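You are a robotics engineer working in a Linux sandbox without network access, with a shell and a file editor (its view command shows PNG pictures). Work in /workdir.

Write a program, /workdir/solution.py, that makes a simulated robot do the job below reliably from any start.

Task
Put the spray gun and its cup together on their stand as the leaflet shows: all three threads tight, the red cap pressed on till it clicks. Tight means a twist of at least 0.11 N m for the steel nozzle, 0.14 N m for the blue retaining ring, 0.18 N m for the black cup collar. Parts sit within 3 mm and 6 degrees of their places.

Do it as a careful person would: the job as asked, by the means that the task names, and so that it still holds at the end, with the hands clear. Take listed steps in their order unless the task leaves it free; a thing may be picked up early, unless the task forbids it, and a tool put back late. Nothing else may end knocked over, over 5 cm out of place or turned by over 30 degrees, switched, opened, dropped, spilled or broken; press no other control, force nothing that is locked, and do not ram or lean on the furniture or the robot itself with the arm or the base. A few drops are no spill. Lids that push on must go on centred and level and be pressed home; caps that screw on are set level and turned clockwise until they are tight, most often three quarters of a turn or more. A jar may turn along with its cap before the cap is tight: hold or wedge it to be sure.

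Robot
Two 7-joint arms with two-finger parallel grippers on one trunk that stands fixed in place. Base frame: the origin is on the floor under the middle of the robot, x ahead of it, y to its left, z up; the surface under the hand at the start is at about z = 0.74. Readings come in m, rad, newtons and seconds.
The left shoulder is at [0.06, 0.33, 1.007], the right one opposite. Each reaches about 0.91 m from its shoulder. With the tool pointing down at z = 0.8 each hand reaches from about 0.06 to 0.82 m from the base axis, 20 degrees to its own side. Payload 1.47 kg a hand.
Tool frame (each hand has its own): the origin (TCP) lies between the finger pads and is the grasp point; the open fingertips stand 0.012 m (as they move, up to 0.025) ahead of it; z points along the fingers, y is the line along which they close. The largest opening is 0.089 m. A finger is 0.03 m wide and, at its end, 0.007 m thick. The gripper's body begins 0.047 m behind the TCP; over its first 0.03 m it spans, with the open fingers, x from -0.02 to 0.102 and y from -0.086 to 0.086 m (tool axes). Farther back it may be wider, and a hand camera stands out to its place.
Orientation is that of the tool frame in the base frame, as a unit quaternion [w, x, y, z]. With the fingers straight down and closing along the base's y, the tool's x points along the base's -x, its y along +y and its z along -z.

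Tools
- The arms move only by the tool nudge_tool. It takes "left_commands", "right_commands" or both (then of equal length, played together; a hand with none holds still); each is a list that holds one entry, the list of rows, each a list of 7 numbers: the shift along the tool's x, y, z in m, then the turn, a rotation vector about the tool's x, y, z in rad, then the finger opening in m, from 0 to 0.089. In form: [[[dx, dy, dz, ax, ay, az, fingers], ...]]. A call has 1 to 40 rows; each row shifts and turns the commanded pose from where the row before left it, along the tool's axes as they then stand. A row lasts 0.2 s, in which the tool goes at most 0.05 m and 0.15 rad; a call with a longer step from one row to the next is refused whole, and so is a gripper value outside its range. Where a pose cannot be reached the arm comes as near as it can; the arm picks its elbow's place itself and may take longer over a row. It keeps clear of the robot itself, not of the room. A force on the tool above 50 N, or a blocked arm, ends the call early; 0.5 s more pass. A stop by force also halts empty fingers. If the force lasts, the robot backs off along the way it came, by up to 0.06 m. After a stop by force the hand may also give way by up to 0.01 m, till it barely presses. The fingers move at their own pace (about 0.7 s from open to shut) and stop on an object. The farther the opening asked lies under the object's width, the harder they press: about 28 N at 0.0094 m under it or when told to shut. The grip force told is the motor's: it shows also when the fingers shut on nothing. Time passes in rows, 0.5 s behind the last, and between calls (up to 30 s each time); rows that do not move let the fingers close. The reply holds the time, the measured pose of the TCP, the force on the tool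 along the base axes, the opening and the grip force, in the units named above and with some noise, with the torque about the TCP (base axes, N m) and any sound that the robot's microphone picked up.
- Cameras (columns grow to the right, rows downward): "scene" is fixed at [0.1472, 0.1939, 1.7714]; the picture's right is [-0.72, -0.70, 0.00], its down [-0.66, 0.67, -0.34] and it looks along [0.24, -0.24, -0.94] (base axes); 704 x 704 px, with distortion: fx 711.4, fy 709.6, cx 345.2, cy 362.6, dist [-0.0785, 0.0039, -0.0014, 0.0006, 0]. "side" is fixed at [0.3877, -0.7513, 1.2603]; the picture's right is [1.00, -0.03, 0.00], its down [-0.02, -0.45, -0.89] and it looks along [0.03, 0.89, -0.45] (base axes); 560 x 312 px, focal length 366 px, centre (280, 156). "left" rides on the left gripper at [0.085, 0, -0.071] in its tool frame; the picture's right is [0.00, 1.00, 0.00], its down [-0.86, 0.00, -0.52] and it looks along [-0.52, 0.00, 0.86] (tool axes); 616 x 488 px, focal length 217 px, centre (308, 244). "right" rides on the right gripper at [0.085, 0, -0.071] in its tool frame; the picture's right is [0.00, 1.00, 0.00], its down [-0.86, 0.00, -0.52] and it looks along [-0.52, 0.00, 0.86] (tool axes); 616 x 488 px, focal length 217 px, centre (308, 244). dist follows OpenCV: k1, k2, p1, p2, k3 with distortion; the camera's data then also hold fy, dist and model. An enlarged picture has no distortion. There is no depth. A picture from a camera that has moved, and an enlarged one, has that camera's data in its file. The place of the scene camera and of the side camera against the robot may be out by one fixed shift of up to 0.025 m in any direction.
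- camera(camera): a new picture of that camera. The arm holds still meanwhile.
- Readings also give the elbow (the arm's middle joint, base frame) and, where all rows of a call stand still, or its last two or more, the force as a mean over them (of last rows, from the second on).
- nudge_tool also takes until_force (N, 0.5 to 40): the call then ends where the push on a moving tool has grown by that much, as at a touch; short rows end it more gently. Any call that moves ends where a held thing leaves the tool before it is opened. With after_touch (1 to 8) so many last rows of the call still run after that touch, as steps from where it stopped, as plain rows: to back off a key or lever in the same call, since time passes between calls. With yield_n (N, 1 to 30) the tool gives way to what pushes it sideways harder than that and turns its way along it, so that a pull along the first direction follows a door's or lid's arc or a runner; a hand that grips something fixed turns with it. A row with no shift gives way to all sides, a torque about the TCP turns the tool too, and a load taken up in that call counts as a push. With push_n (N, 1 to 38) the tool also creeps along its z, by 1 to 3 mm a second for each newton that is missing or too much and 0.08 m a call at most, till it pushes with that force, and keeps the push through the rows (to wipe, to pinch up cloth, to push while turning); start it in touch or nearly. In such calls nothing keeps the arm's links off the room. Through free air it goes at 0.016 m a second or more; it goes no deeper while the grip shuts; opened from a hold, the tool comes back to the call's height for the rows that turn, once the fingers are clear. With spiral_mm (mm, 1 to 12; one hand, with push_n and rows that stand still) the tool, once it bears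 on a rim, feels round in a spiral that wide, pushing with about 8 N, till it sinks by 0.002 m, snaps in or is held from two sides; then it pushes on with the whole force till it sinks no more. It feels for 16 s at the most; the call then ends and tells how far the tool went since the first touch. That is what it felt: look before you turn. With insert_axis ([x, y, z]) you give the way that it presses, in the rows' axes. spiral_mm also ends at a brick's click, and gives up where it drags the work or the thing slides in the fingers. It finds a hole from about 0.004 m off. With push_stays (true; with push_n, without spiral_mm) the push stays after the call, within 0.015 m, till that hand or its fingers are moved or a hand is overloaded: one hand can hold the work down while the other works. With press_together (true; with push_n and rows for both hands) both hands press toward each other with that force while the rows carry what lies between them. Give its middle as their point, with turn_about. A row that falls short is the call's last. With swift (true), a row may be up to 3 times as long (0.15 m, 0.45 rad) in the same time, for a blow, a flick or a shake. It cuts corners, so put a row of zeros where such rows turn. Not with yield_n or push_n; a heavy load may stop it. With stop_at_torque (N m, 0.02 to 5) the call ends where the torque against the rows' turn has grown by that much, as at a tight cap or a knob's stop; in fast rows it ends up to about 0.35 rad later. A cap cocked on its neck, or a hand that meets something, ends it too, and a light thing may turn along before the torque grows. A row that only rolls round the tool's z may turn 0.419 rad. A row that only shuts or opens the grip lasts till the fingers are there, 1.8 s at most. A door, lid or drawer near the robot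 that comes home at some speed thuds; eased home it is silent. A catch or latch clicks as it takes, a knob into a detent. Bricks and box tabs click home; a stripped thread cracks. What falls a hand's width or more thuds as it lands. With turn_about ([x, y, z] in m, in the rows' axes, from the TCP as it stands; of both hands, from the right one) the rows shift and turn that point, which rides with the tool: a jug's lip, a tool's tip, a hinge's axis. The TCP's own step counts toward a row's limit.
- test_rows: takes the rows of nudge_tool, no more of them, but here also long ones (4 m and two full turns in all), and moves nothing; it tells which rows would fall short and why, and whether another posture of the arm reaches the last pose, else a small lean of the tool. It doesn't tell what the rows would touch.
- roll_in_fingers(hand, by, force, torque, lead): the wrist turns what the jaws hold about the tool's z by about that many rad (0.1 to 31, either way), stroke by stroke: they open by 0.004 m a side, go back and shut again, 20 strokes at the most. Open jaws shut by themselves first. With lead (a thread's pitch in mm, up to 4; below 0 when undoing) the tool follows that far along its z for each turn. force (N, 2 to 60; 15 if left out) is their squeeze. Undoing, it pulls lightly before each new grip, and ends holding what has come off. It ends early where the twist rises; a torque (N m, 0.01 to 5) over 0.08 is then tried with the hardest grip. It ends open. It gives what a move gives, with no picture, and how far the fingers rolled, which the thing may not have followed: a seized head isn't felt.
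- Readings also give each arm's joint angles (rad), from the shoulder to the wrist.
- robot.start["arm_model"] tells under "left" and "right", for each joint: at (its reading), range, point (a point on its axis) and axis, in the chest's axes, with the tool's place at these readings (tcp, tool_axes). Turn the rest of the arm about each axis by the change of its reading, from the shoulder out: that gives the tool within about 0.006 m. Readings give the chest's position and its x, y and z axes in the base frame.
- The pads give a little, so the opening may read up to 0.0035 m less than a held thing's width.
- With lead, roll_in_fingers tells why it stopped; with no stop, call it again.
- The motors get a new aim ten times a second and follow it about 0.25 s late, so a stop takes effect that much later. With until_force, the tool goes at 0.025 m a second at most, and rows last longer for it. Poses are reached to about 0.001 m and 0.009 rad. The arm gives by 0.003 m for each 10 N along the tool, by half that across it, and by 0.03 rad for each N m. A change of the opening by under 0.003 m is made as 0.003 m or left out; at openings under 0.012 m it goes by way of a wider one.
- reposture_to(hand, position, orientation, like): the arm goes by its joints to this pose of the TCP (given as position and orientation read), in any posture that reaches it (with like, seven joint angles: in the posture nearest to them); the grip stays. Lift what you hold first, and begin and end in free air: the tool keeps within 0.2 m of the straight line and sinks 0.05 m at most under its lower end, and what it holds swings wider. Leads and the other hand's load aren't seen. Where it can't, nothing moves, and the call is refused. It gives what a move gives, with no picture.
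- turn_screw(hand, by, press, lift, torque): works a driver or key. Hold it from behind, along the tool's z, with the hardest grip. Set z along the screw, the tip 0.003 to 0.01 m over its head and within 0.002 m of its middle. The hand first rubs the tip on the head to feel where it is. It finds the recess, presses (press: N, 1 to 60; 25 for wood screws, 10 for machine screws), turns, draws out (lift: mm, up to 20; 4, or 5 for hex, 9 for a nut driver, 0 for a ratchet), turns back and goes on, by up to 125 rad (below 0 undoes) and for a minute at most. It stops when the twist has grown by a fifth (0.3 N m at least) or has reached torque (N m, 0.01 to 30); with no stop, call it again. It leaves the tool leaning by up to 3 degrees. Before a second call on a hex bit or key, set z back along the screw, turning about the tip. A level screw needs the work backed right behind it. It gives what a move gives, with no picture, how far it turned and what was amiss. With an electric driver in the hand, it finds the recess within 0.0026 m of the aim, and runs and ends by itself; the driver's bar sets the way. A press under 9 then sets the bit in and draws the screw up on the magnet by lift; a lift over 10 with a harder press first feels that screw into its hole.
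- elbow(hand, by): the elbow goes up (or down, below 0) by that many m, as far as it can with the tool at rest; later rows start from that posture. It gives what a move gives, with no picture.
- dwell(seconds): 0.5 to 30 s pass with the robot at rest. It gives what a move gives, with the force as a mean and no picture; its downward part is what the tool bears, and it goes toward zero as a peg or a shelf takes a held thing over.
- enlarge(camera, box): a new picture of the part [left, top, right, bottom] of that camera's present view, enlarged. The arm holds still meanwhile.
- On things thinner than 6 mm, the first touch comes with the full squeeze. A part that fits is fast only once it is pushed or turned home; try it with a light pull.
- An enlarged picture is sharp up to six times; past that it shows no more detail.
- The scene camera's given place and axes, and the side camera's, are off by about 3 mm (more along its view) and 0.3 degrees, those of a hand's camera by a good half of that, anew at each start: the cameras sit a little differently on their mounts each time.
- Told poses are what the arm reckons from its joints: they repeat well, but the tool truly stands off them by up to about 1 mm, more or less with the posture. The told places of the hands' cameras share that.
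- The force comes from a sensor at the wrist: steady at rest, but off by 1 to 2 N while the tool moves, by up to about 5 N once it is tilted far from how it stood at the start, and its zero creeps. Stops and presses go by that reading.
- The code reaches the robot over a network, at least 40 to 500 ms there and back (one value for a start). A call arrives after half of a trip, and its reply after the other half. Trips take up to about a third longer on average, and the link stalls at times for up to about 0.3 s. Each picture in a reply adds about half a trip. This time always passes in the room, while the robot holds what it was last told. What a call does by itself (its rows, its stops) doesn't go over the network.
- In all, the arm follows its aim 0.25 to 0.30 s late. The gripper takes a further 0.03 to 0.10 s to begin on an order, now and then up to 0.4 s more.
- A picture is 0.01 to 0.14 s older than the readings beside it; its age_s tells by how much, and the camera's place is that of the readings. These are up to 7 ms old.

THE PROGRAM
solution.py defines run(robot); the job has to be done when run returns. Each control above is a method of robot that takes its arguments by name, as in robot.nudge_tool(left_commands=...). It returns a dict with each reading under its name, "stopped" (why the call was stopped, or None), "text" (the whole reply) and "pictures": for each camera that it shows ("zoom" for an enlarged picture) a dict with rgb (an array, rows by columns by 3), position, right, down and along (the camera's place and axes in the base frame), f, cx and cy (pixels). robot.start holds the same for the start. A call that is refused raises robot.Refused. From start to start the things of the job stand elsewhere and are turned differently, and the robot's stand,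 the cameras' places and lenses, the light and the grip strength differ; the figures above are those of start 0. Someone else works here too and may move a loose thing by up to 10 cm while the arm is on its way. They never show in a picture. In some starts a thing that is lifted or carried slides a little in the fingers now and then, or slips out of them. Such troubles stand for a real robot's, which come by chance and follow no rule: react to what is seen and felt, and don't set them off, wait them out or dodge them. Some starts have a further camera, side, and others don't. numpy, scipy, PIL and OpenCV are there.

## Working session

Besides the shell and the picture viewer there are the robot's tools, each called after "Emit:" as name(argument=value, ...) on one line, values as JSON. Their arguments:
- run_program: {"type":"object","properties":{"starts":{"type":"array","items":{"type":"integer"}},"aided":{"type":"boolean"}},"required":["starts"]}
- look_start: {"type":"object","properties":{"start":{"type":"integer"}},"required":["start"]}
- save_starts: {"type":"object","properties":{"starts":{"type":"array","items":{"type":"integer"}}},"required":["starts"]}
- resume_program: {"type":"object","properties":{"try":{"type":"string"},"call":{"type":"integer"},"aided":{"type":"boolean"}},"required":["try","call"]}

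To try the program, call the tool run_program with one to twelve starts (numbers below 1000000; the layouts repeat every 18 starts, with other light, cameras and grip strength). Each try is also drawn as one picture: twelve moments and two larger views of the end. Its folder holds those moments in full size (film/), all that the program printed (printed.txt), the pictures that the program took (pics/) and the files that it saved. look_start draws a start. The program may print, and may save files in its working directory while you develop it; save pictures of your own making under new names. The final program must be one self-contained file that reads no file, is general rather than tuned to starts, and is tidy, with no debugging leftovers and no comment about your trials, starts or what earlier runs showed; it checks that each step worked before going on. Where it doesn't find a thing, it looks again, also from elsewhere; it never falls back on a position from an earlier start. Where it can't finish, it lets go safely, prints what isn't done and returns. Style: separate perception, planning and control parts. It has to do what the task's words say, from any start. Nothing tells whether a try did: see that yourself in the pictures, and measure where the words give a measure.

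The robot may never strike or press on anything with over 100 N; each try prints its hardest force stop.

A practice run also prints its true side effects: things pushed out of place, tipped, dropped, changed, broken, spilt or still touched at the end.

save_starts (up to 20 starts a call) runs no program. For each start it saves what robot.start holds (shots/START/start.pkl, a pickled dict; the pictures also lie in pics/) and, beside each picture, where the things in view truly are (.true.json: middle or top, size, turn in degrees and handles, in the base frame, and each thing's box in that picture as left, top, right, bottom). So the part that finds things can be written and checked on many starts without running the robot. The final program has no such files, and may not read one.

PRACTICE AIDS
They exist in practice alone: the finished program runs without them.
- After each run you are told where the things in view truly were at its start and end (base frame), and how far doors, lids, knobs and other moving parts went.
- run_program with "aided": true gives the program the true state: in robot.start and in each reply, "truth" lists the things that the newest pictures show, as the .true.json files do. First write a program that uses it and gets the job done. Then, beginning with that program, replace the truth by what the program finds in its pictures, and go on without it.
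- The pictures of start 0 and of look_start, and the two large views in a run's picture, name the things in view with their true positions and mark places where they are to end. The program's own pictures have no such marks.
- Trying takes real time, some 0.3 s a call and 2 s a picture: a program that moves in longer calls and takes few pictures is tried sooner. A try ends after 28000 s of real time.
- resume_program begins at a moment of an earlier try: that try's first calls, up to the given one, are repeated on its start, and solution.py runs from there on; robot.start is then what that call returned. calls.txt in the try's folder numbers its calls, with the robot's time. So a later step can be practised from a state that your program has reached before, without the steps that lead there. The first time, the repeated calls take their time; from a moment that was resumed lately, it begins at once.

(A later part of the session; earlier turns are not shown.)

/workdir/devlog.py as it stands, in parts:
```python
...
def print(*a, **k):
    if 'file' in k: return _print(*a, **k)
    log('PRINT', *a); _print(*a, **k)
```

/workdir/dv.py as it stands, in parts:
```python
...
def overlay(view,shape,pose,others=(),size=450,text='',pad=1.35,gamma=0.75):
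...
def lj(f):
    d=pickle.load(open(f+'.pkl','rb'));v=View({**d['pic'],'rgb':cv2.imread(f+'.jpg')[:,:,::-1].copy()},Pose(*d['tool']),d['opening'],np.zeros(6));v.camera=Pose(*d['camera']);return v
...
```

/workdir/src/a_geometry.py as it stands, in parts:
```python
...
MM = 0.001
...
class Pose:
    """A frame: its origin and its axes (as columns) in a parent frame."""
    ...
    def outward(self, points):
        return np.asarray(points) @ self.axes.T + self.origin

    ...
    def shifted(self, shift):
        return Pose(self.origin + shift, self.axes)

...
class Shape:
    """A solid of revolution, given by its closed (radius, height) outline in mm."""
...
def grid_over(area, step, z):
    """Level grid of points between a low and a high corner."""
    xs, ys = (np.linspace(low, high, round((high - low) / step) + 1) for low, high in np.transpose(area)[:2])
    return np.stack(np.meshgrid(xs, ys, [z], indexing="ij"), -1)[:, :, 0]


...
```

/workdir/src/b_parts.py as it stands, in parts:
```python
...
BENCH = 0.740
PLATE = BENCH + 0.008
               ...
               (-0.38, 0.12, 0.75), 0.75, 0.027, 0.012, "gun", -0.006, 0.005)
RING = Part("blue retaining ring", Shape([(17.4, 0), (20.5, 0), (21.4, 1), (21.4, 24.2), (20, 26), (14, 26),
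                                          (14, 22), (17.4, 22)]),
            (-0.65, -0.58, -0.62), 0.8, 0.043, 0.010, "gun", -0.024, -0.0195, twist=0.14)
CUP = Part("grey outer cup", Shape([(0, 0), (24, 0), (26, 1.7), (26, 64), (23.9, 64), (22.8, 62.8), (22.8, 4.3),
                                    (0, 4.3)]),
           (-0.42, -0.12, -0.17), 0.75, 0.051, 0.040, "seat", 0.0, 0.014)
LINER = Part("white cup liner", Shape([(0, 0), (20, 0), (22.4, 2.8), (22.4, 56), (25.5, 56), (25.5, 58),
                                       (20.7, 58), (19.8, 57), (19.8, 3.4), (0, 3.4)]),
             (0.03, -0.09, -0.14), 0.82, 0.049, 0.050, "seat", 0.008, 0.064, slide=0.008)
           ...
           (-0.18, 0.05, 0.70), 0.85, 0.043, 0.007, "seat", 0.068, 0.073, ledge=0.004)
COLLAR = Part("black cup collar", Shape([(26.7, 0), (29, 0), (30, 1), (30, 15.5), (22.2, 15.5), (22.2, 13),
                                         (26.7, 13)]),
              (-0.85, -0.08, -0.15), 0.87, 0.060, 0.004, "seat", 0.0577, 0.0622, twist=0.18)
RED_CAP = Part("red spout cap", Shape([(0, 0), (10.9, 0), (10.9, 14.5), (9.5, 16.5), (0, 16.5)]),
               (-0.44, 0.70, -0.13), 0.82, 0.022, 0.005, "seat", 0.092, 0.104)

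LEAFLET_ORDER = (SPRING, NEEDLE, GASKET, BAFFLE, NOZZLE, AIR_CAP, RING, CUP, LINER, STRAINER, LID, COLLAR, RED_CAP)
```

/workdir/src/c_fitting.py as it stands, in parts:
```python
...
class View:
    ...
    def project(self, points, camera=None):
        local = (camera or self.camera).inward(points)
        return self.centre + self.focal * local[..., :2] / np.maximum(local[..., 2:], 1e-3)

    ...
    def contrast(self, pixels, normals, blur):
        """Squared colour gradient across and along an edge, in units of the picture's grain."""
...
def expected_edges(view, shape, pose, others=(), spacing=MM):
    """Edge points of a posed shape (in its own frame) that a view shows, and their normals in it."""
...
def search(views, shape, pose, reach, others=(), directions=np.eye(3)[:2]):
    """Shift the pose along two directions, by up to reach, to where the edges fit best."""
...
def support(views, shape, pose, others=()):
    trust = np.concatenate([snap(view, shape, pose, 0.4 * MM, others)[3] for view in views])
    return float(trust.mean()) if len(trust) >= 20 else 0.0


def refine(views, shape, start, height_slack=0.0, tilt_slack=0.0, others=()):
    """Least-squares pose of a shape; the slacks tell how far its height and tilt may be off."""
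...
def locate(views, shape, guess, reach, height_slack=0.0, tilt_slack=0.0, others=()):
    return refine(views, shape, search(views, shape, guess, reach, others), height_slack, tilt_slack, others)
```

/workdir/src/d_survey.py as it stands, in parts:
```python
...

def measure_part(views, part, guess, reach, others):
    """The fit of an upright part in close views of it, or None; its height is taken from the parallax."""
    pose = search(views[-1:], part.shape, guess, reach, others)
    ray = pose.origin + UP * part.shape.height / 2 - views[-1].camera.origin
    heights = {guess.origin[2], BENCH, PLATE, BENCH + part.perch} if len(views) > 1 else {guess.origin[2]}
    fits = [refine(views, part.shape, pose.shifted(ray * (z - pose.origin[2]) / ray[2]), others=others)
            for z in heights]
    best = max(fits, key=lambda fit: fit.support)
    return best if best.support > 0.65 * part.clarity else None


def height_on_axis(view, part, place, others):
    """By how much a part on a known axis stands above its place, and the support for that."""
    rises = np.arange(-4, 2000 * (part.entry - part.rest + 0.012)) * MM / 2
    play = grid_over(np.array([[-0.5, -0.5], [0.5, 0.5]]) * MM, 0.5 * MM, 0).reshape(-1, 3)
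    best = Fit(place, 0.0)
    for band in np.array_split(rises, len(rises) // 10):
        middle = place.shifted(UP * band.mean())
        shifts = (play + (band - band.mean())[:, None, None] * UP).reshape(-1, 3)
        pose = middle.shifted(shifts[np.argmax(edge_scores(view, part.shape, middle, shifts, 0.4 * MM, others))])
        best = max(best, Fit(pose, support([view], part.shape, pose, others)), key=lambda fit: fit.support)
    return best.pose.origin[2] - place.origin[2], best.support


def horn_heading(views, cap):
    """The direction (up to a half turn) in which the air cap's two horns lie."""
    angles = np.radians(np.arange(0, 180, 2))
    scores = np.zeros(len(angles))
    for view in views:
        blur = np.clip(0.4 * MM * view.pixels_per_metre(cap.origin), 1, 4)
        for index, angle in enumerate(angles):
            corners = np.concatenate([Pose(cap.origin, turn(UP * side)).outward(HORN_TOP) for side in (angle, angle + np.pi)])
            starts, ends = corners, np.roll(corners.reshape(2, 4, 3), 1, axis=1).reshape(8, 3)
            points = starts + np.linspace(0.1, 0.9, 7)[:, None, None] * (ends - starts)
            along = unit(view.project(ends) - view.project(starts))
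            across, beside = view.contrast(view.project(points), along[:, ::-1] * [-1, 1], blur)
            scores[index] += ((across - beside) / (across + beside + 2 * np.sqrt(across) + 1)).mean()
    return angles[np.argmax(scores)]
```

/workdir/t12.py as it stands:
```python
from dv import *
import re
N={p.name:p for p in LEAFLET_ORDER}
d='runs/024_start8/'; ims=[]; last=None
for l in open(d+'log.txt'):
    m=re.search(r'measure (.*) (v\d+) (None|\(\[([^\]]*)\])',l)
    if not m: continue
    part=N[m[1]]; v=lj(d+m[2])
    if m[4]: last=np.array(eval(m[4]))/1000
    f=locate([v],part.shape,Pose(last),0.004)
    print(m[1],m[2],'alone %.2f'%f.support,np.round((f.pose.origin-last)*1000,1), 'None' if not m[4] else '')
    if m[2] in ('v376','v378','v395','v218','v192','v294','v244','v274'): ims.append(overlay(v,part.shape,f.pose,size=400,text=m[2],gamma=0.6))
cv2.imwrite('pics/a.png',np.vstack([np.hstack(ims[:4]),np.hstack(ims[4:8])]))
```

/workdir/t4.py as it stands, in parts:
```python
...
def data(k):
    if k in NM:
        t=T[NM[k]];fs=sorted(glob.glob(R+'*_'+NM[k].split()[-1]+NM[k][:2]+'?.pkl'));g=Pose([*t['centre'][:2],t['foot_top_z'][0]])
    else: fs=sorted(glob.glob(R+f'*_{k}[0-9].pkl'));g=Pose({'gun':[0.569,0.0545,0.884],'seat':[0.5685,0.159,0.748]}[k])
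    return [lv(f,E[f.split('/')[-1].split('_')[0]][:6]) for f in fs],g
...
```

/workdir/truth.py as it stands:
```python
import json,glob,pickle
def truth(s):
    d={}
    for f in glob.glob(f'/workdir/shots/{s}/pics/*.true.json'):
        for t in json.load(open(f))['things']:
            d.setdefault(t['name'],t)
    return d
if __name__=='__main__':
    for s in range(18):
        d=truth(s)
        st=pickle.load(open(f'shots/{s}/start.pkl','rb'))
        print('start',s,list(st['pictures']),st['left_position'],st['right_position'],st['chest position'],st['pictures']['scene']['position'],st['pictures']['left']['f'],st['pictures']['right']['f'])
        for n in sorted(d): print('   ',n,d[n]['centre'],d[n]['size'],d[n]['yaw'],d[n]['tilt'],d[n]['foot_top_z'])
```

View /workdir/pics/a.png

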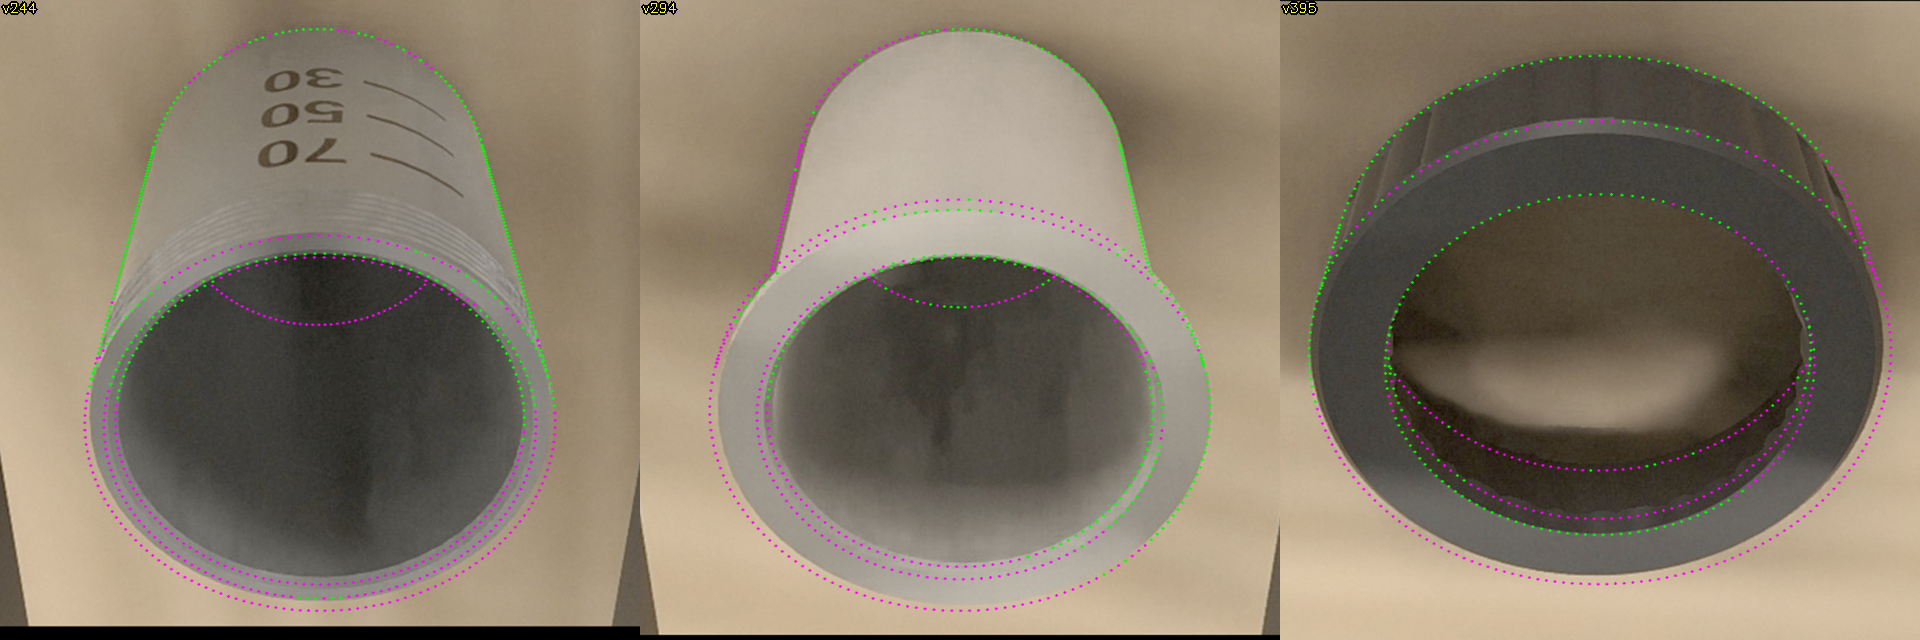

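```bash
cd /workdir; cat > t14.py <<'E'
from dv import *
import re
d='runs/024_start8/'; data={}; last=None
for l in open(d+'log.txt'):
    m=re.search(r'measure (.*) (v\d+) (None|\(\[([^\]]*)\])',l)
    if not m: continue
    if m[4]: last=np.array(eval(m[4]))/1000
    if m[2]!='v274': data.setdefault(m[1],[]).append((m[2],last))
T={'outer cup':(lambda a:[(0,0),(24,0),(a[0],1.7),(a[0],a[1]),(a[2],a[3]),(a[4],a[3]),(a[4],4.3),(0,4.3)],[26,62.5,25.2,63.8,22.8]),
 'liner':(lambda a:[(0,0),(20,0),(a[0],2.8),(a[0],56),(a[1],56),(a[1],a[2]),(a[3],a[2]),(a[4],a[5]),(a[4],3.4),(0,3.4)],[22.4,25.1,58,20.7,19.8,57]),
 'collar':(lambda a:[(a[5],0),(29,0),(a[0],1),(a[0],a[1]),(a[2],a[3]),(a[4],a[3]),(a[4],a[6]),(a[5],a[6])],[30,14.5,29,15.5,22.2,26.7,12.5]),
 'blue':(lambda a:[(a[5],0),(20.5,0),(a[0],1),(a[0],a[1]),(a[2],a[3]),(a[4],a[3]),(a[4],a[6]),(a[5],a[6])],[21.4,24.2,20,26,14,17.4,22]),
}
ims=[]
for name in sys.argv[1:]:
    part=[p for p in LEAFLET_ORDER if name in p.name][0]
    vs=[(n,lj(d+n),p) for n,p in data[part.name]][-2:]
    views=[x[1] for x in vs]; mk,a=T[name]; a=np.array(a,float); pose=Pose(vs[-1][2])
    def score(a):
        s=Shape(mk(a)); best=0
        sh=grid_over(np.array([[-.4,-.4],[.4,.4]])*MM,.2*MM,0).reshape(-1,3); tot=0
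        for v,w in zip(views,(1,2)):
            p,n=expected_edges(v,s,pose)
            ac,al=v.contrast(v.project(pose.outward(p)+sh[:,None]),n,1.5)
            tot=tot+w*((ac-al)/(ac+al+2*np.sqrt(ac)+1)).mean(1)
        return tot.max()
    for it in range(3):
        pose=refine(views,Shape(mk(a)),pose).pose
        for k in range(len(a)):
            c=[a+np.eye(len(a))[k]*dd for dd in np.array([0,-.6,-.4,-.2,.2,.4,.6])]
            a=max(c,key=score)
    s=Shape(mk(a)); pose=refine(views,s,pose).pose
    print(name,np.round(mk(a),1).tolist(),[round(support([v],s,pose),2) for v in views],(pose.origin-vs[-1][2])*1000)
    ims.append(overlay(views[-1],s,pose,size=480,text=name,gamma=0.55,pad=1.1))
cv2.imwrite('pics/a.png',np.hstack(ims))
E
time python3 t14.py "outer cup" liner collar blue
```

```text
outer cup [[0.0, 0.0], [24.0, 0.0], [25.8, 1.7], [25.8, 63.1], [25.6, 63.2], [23.6, 63.2], [23.6, 4.3], [0.0, 4.3]] [0.61, 0.71] [-0.12 -0.15  0.  ]
liner [[0.0, 0.0], [20.0, 0.0], [22.0, 2.8], [22.0, 56.0], [25.1, 56.0], [25.1, 57.8], [20.3, 57.8], [19.6, 56.8], [19.6, 3.4], [0.0, 3.4]] [0.53, 0.77] [-0.22  0.3   0.  ]
collar [[25.9, 0.0], [29.0, 0.0], [29.8, 1.0], [29.8, 14.7], [28.8, 15.7], [22.0, 15.7], [22.0, 12.1], [25.9, 12.1]] [0.88, 0.79] [-0.15 -0.07  0.  ]
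blue [[17.0, 0.0], [20.5, 0.0], [21.2, 1.0], [21.2, 23.6], [19.8, 25.2], [14.0, 25.2], [14.0, 21.4], [17.0, 21.4]] [0.81, 0.43] [ 0.05 -0.6   0.  ]
real	0m36.090s
user	0m34.875s
sys	0m0.199s
```

View /workdir/pics/a.png

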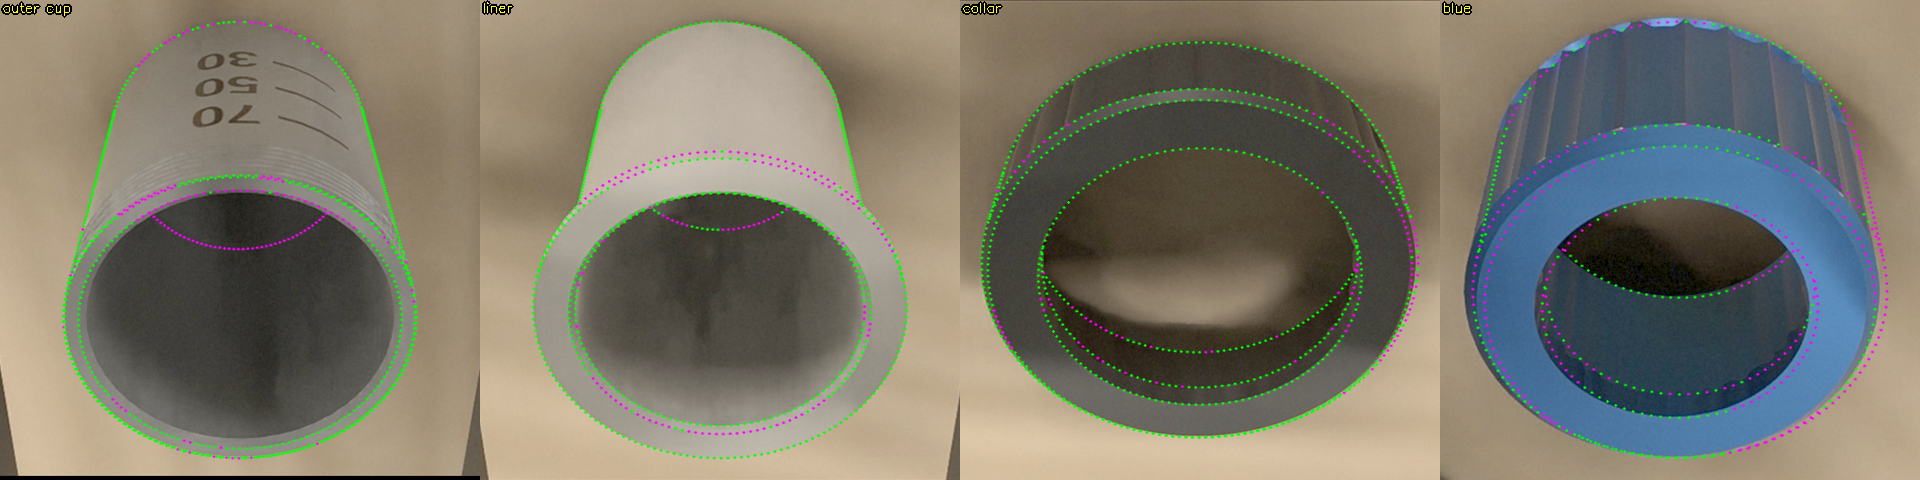

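```bash
cd /workdir; cat > t15.py <<'E'
from dv import *
d='runs/024_start8/'
C={'cup':(['v242','v244','v255','v258'],[.6158,.1154,.74],[CUP.shape.outline*1000,[(0,0),(24,0),(25.8,1.7),(25.8,63.2),(23.6,63.2),(22.6,62.2),(22.6,4.3),(0,4.3)],[(0,0),(24,0),(25.6,1.7),(25.6,63.8),(23.4,63.8),(22.5,62.8),(22.5,4.3),(0,4.3)],[(0,0),(24,0),(25.6,1.7),(25.6,63.5),(23.5,63.5),(22.5,62.5),(22.5,4.3),(0,4.3)]]),
'ring':(['v214','v216','v225','v228'],[.6184,.0009,.74],[RING.shape.outline*1000,[[17.0, 0.0], [20.5, 0.0], [21.2, 1.0], [21.2, 23.6], [19.8, 25.2], [14.0, 25.2], [14.0, 21.4], [17.0, 21.4]],[[17.2, 0.0], [20.5, 0.0], [21.2, 1.0], [21.2, 24.2], [19.8, 25.8], [13.8, 25.8], [13.8, 22], [17.2, 22]]]),
'liner':(['v292','v294','v305','v308'],[.6091,.2604,.74],[LINER.shape.outline*1000,[[0.0, 0.0], [20.0, 0.0], [22.0, 2.8], [22.0, 56.0], [25.1, 56.0], [25.1, 57.8], [20.3, 57.8], [19.6, 56.8], [19.6, 3.4], [0.0, 3.4]]])}
import re
L=open(d+'log.txt').read()
print(re.findall(r'measure blue.*',L))
for k,(vs,p,outs) in C.items():
    if k=='ring': vs=re.findall(r'measure blue retaining ring (v\d+)',L)+vs[2:]
    for o in outs:
        s=Shape(o); r=[]
        for n in vs[:3]:
            f=locate([lj(d+n)],s,Pose(p),0.004); r.append((round(f.support,2),np.round((f.pose.origin-p)[:2]*1000,1).tolist()))
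        print(k,r)
E
python3 t15.py
```

```text
["measure blue retaining ring v216 ([618.8, 0.3, 740.0], 'shift', [0.4, -0.6, 0.0], 0.88)", "measure blue retaining ring v218 ([618.5, 0.8, 740.0], 'shift', [-0.3, 0.5, 0.0], 0.52)"]
cup [(0.78, [0.5, 0.4]), (0.42, [0.4, 0.4]), (0.45, [-0.2, -0.3])]
cup [(0.85, [0.5, 0.3]), (0.76, [0.3, 0.0]), (0.53, [0.5, 0.2])]
cup [(0.57, [0.6, -0.1]), (0.77, [0.3, -0.4]), (0.51, [0.3, -0.5])]
cup [(0.57, [0.4, 0.0]), (0.77, [0.3, -0.2]), (0.56, [0.4, -0.2])]
ring [(0.86, [0.4, -0.6]), (0.69, [-0.2, -0.0]), (0.59, [-0.1, -0.0])]
ring [(0.8, [0.2, -0.8]), (0.92, [-0.4, -0.1]), (0.93, [-0.2, -0.0])]
ring [(0.86, [0.4, -0.6]), (0.91, [-0.1, 0.2]), (0.83, [-0.1, 0.2])]
liner [(0.8, [0.5, 0.1]), (0.44, [0.6, 0.6]), (0.35, [-0.3, 0.5])]
liner [(0.6, [0.5, 0.4]), (0.76, [0.1, 0.4]), (0.44, [-0.2, 0.1])]
```

```bash
cd /workdir; python3 - <<'E'
import re
def sub(f,a,b):
    s=open(f).read(); assert s.count(a)==1,(f,a,s.count(a)); open(f,'w').write(s.replace(a,b))
P='src/b_parts.py'
sub(P,'''Shape([(17.4, 0), (20.5, 0), (21.4, 1), (21.4, 24.2), (20, 26), (14, 26),
                                          (14, 22), (17.4, 22)])''','''Shape([(17.1, 0), (20.5, 0), (21.2, 1), (21.2, 23.9), (19.8, 25.5),
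                                          (13.9, 25.5), (13.9, 21.7), (17.1, 21.7)])''')
sub(P,'''Shape([(0, 0), (24, 0), (26, 1.7), (26, 64), (23.9, 64), (22.8, 62.8), (22.8, 4.3),
                                    (0, 4.3)])''','''Shape([(0, 0), (24, 0), (25.8, 1.7), (25.8, 63.2), (23.6, 63.2), (22.6, 62.2),
                                    (22.6, 4.3), (0, 4.3)])''')
sub(P,'''Shape([(0, 0), (20, 0), (22.4, 2.8), (22.4, 56), (25.5, 56), (25.5, 58),
                                       (20.7, 58), (19.8, 57), (19.8, 3.4), (0, 3.4)])''','''Shape([(0, 0), (20, 0), (22.1, 2.8), (22.1, 56), (25.2, 56), (25.2, 57.8),
                                       (20.4, 57.8), (19.6, 56.8), (19.6, 3.4), (0, 3.4)])''')
sub(P,'''Shape([(26.7, 0), (29, 0), (30, 1), (30, 15.5), (22.2, 15.5), (22.2, 13),
                                         (26.7, 13)])''','''Shape([(25.9, 0), (29, 0), (29.8, 1), (29.8, 14.7), (28.8, 15.7), (22, 15.7),
                                         (22, 12.1), (25.9, 12.1)])''')
sub(P,'"seat", 0.092, 0.104)','"seat", 0.0968, 0.104)')
D='src/d_survey.py'
s=open(D).read()
a=s.index('def measure_part'); b=s.index('def height_on_axis')
s=s[:a]+'''def measure_part(views, part, guess, reach, others):
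    """The fit of an upright part in the last of some close views, or None; its height is taken from the parallax."""
    pose = search(views[-1:], part.shape, guess, reach, others)
    if len(views) > 1:
        ray = pose.origin + part.middle - views[-1].camera.origin
        fits = [refine(views, part.shape, pose.shifted(ray * (z - pose.origin[2]) / ray[2]), others=others)
                for z in {guess.origin[2], BENCH, PLATE, BENCH + part.perch}]
        pose = max(fits, key=lambda fit: fit.support).pose
    fit = refine(views[-1:], part.shape, pose, others=others)
    return fit if fit.support > 0.5 * part.clarity else None


'''+s[b:]
s=s.replace("angles = np.radians(np.arange(0, 180, 2))\n    scores","angles = np.radians(np.arange(180))\n    scores")
open(D,'w').write(s)
E
cat t11.py; python3 t12.py
```

```text
from dv import *
from truth import truth
import time
GUN={0:(.52,.005),1:(.52,.055),2:(.52,.005),3:(.62,-.045),4:(.52,.055),6:(.62,.005),7:(.52,-.045),8:(.52,.055),11:(.57,.055)}
from t8 import ov
for s in map(int,sys.argv[1:]):
    T=truth(s);st=pickle.load(open(f'shots/{s}/start.pkl','rb'))
    R=[Reach(h,st['arm_model'][h],st['chest position']) for h in('left','right')]
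    if s!=11: O=[ov(s,h) for h in('left','right')]
    else: O=[Overview([loadview(f'runs/007_start11/{h}_t{k}.pkl') for k in range(4)]) for h in('left','right')]
    stand=find_stand(O)
    for o in O: o.camera=o.camera.shifted(np.r_[GUN[s],NECK]-locate([o],GUN_HEAD,stand.at_height(NECK),0.01).pose.origin)
    B=Bench(Pose([*GUN[s],0],stand.axes));t=time.time();B.survey(O,LEAFLET_ORDER)
    print(s,'survey',round(time.time()-t),[(p.name,np.round(1000*(B.loose[p].origin-[*T[p.name]['centre'][:2],T[p.name]['foot_top_z'][0]])) if p in B.loose else None) for p in LEAFLET_ORDER if p not in B.loose or norm(B.loose[p].origin-[*T[p.name]['centre'][:2],T[p.name]['foot_top_z'][0]])>0.005],len(B.sheets),B.block is not None)
    out=[];t=time.time()
    for p in LEAFLET_ORDER:
        B.loose[p]=Pose([*T[p.name]['centre'][:2],T[p.name]['foot_top_z'][0]])
    for p in LEAFLET_ORDER:
        f=B.loose[p].origin;ob=B.obstacles(p);g=plan_grasp(p,f,ob,R,[3.1,3.1])
        out.append(p.name.split()[-1][:4]+(' NONE' if g is None else ' %s r%.1f l%d a%d c%d'%(g.reach.side[0],g.reach.roll_of(g.holding(f)),np.degrees(g.lean)+.5,g.aside*1000,min(99,1000*g.room(f,nearby(ob,f,f[2]+.002))))))
        del B.loose[p];B.fitted.append(p)
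    print('  ',' | '.join(out),round(time.time()-t),flush=True)
needle spring v045 alone 0.60 [-0.  0.  0.] 
needle spring v047 alone 0.81 [-0. -0.  0.] 
paint needle v074 alone 0.74 [-0. -0.  0.] 
paint needle v076 alone 0.74 [-0.   0.2  0. ] 
white gasket v103 alone 0.88 [-0. -0.  0.] 
white gasket v105 alone 0.91 [0. 0. 0.] 
black baffle ring v133 alone 0.91 [ 0. -0.  0.] 
black baffle ring v135 alone 0.76 [0. 0. 0.] 
steel nozzle v161 alone 0.71 [-0.  0.  0.] 
steel nozzle v163 alone 0.81 [-0.1  0.   0. ] 
brass air cap v190 alone 0.83 [-0. -0.  0.] 
brass air cap v192 alone 0.76 [-0. -0.  0.] 
blue retaining ring v216 alone 0.84 [-0.1 -0.1  0. ] 
blue retaining ring v218 alone 0.91 [-0.3  0.2  0. ] 
grey outer cup v242 alone 0.85 [-0.  0.  0.] 
grey outer cup v244 alone 0.76 [-0.2 -0.3  0. ] 
white cup liner v272 alone 0.75 [-0.2  0.1  0. ] 
white cup liner v274 alone 0.03 [3.7 0.7 0. ] None
white cup liner v292 alone 0.79 [0.1 0.1 0. ] 
white cup liner v294 alone 0.75 [-0.3  0.3  0. ] 
green strainer v320 alone 0.88 [-0.  0.  0.] 
green strainer v322 alone 0.66 [-0.2  0.1  0. ] 
yellow cup lid v347 alone 0.85 [ 0. -0.  0.] 
yellow cup lid v349 alone 0.80 [-0.1  0.   0. ] 
black cup collar v376 alone 0.87 [-0.1 -0.1  0. ] 
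black cup collar v378 alone 0.87 [-0.7  0.3  0. ] None
black cup collar v393 alone 0.90 [-0.1 -0.   0. ] 
black cup collar v395 alone 0.86 [-0.2 -0.3  0. ] 
red spout cap v514 alone 0.91 [-0. -0.  0.] 
red spout cap v516 alone 0.85 [-0.2 -0.   0. ] 
```

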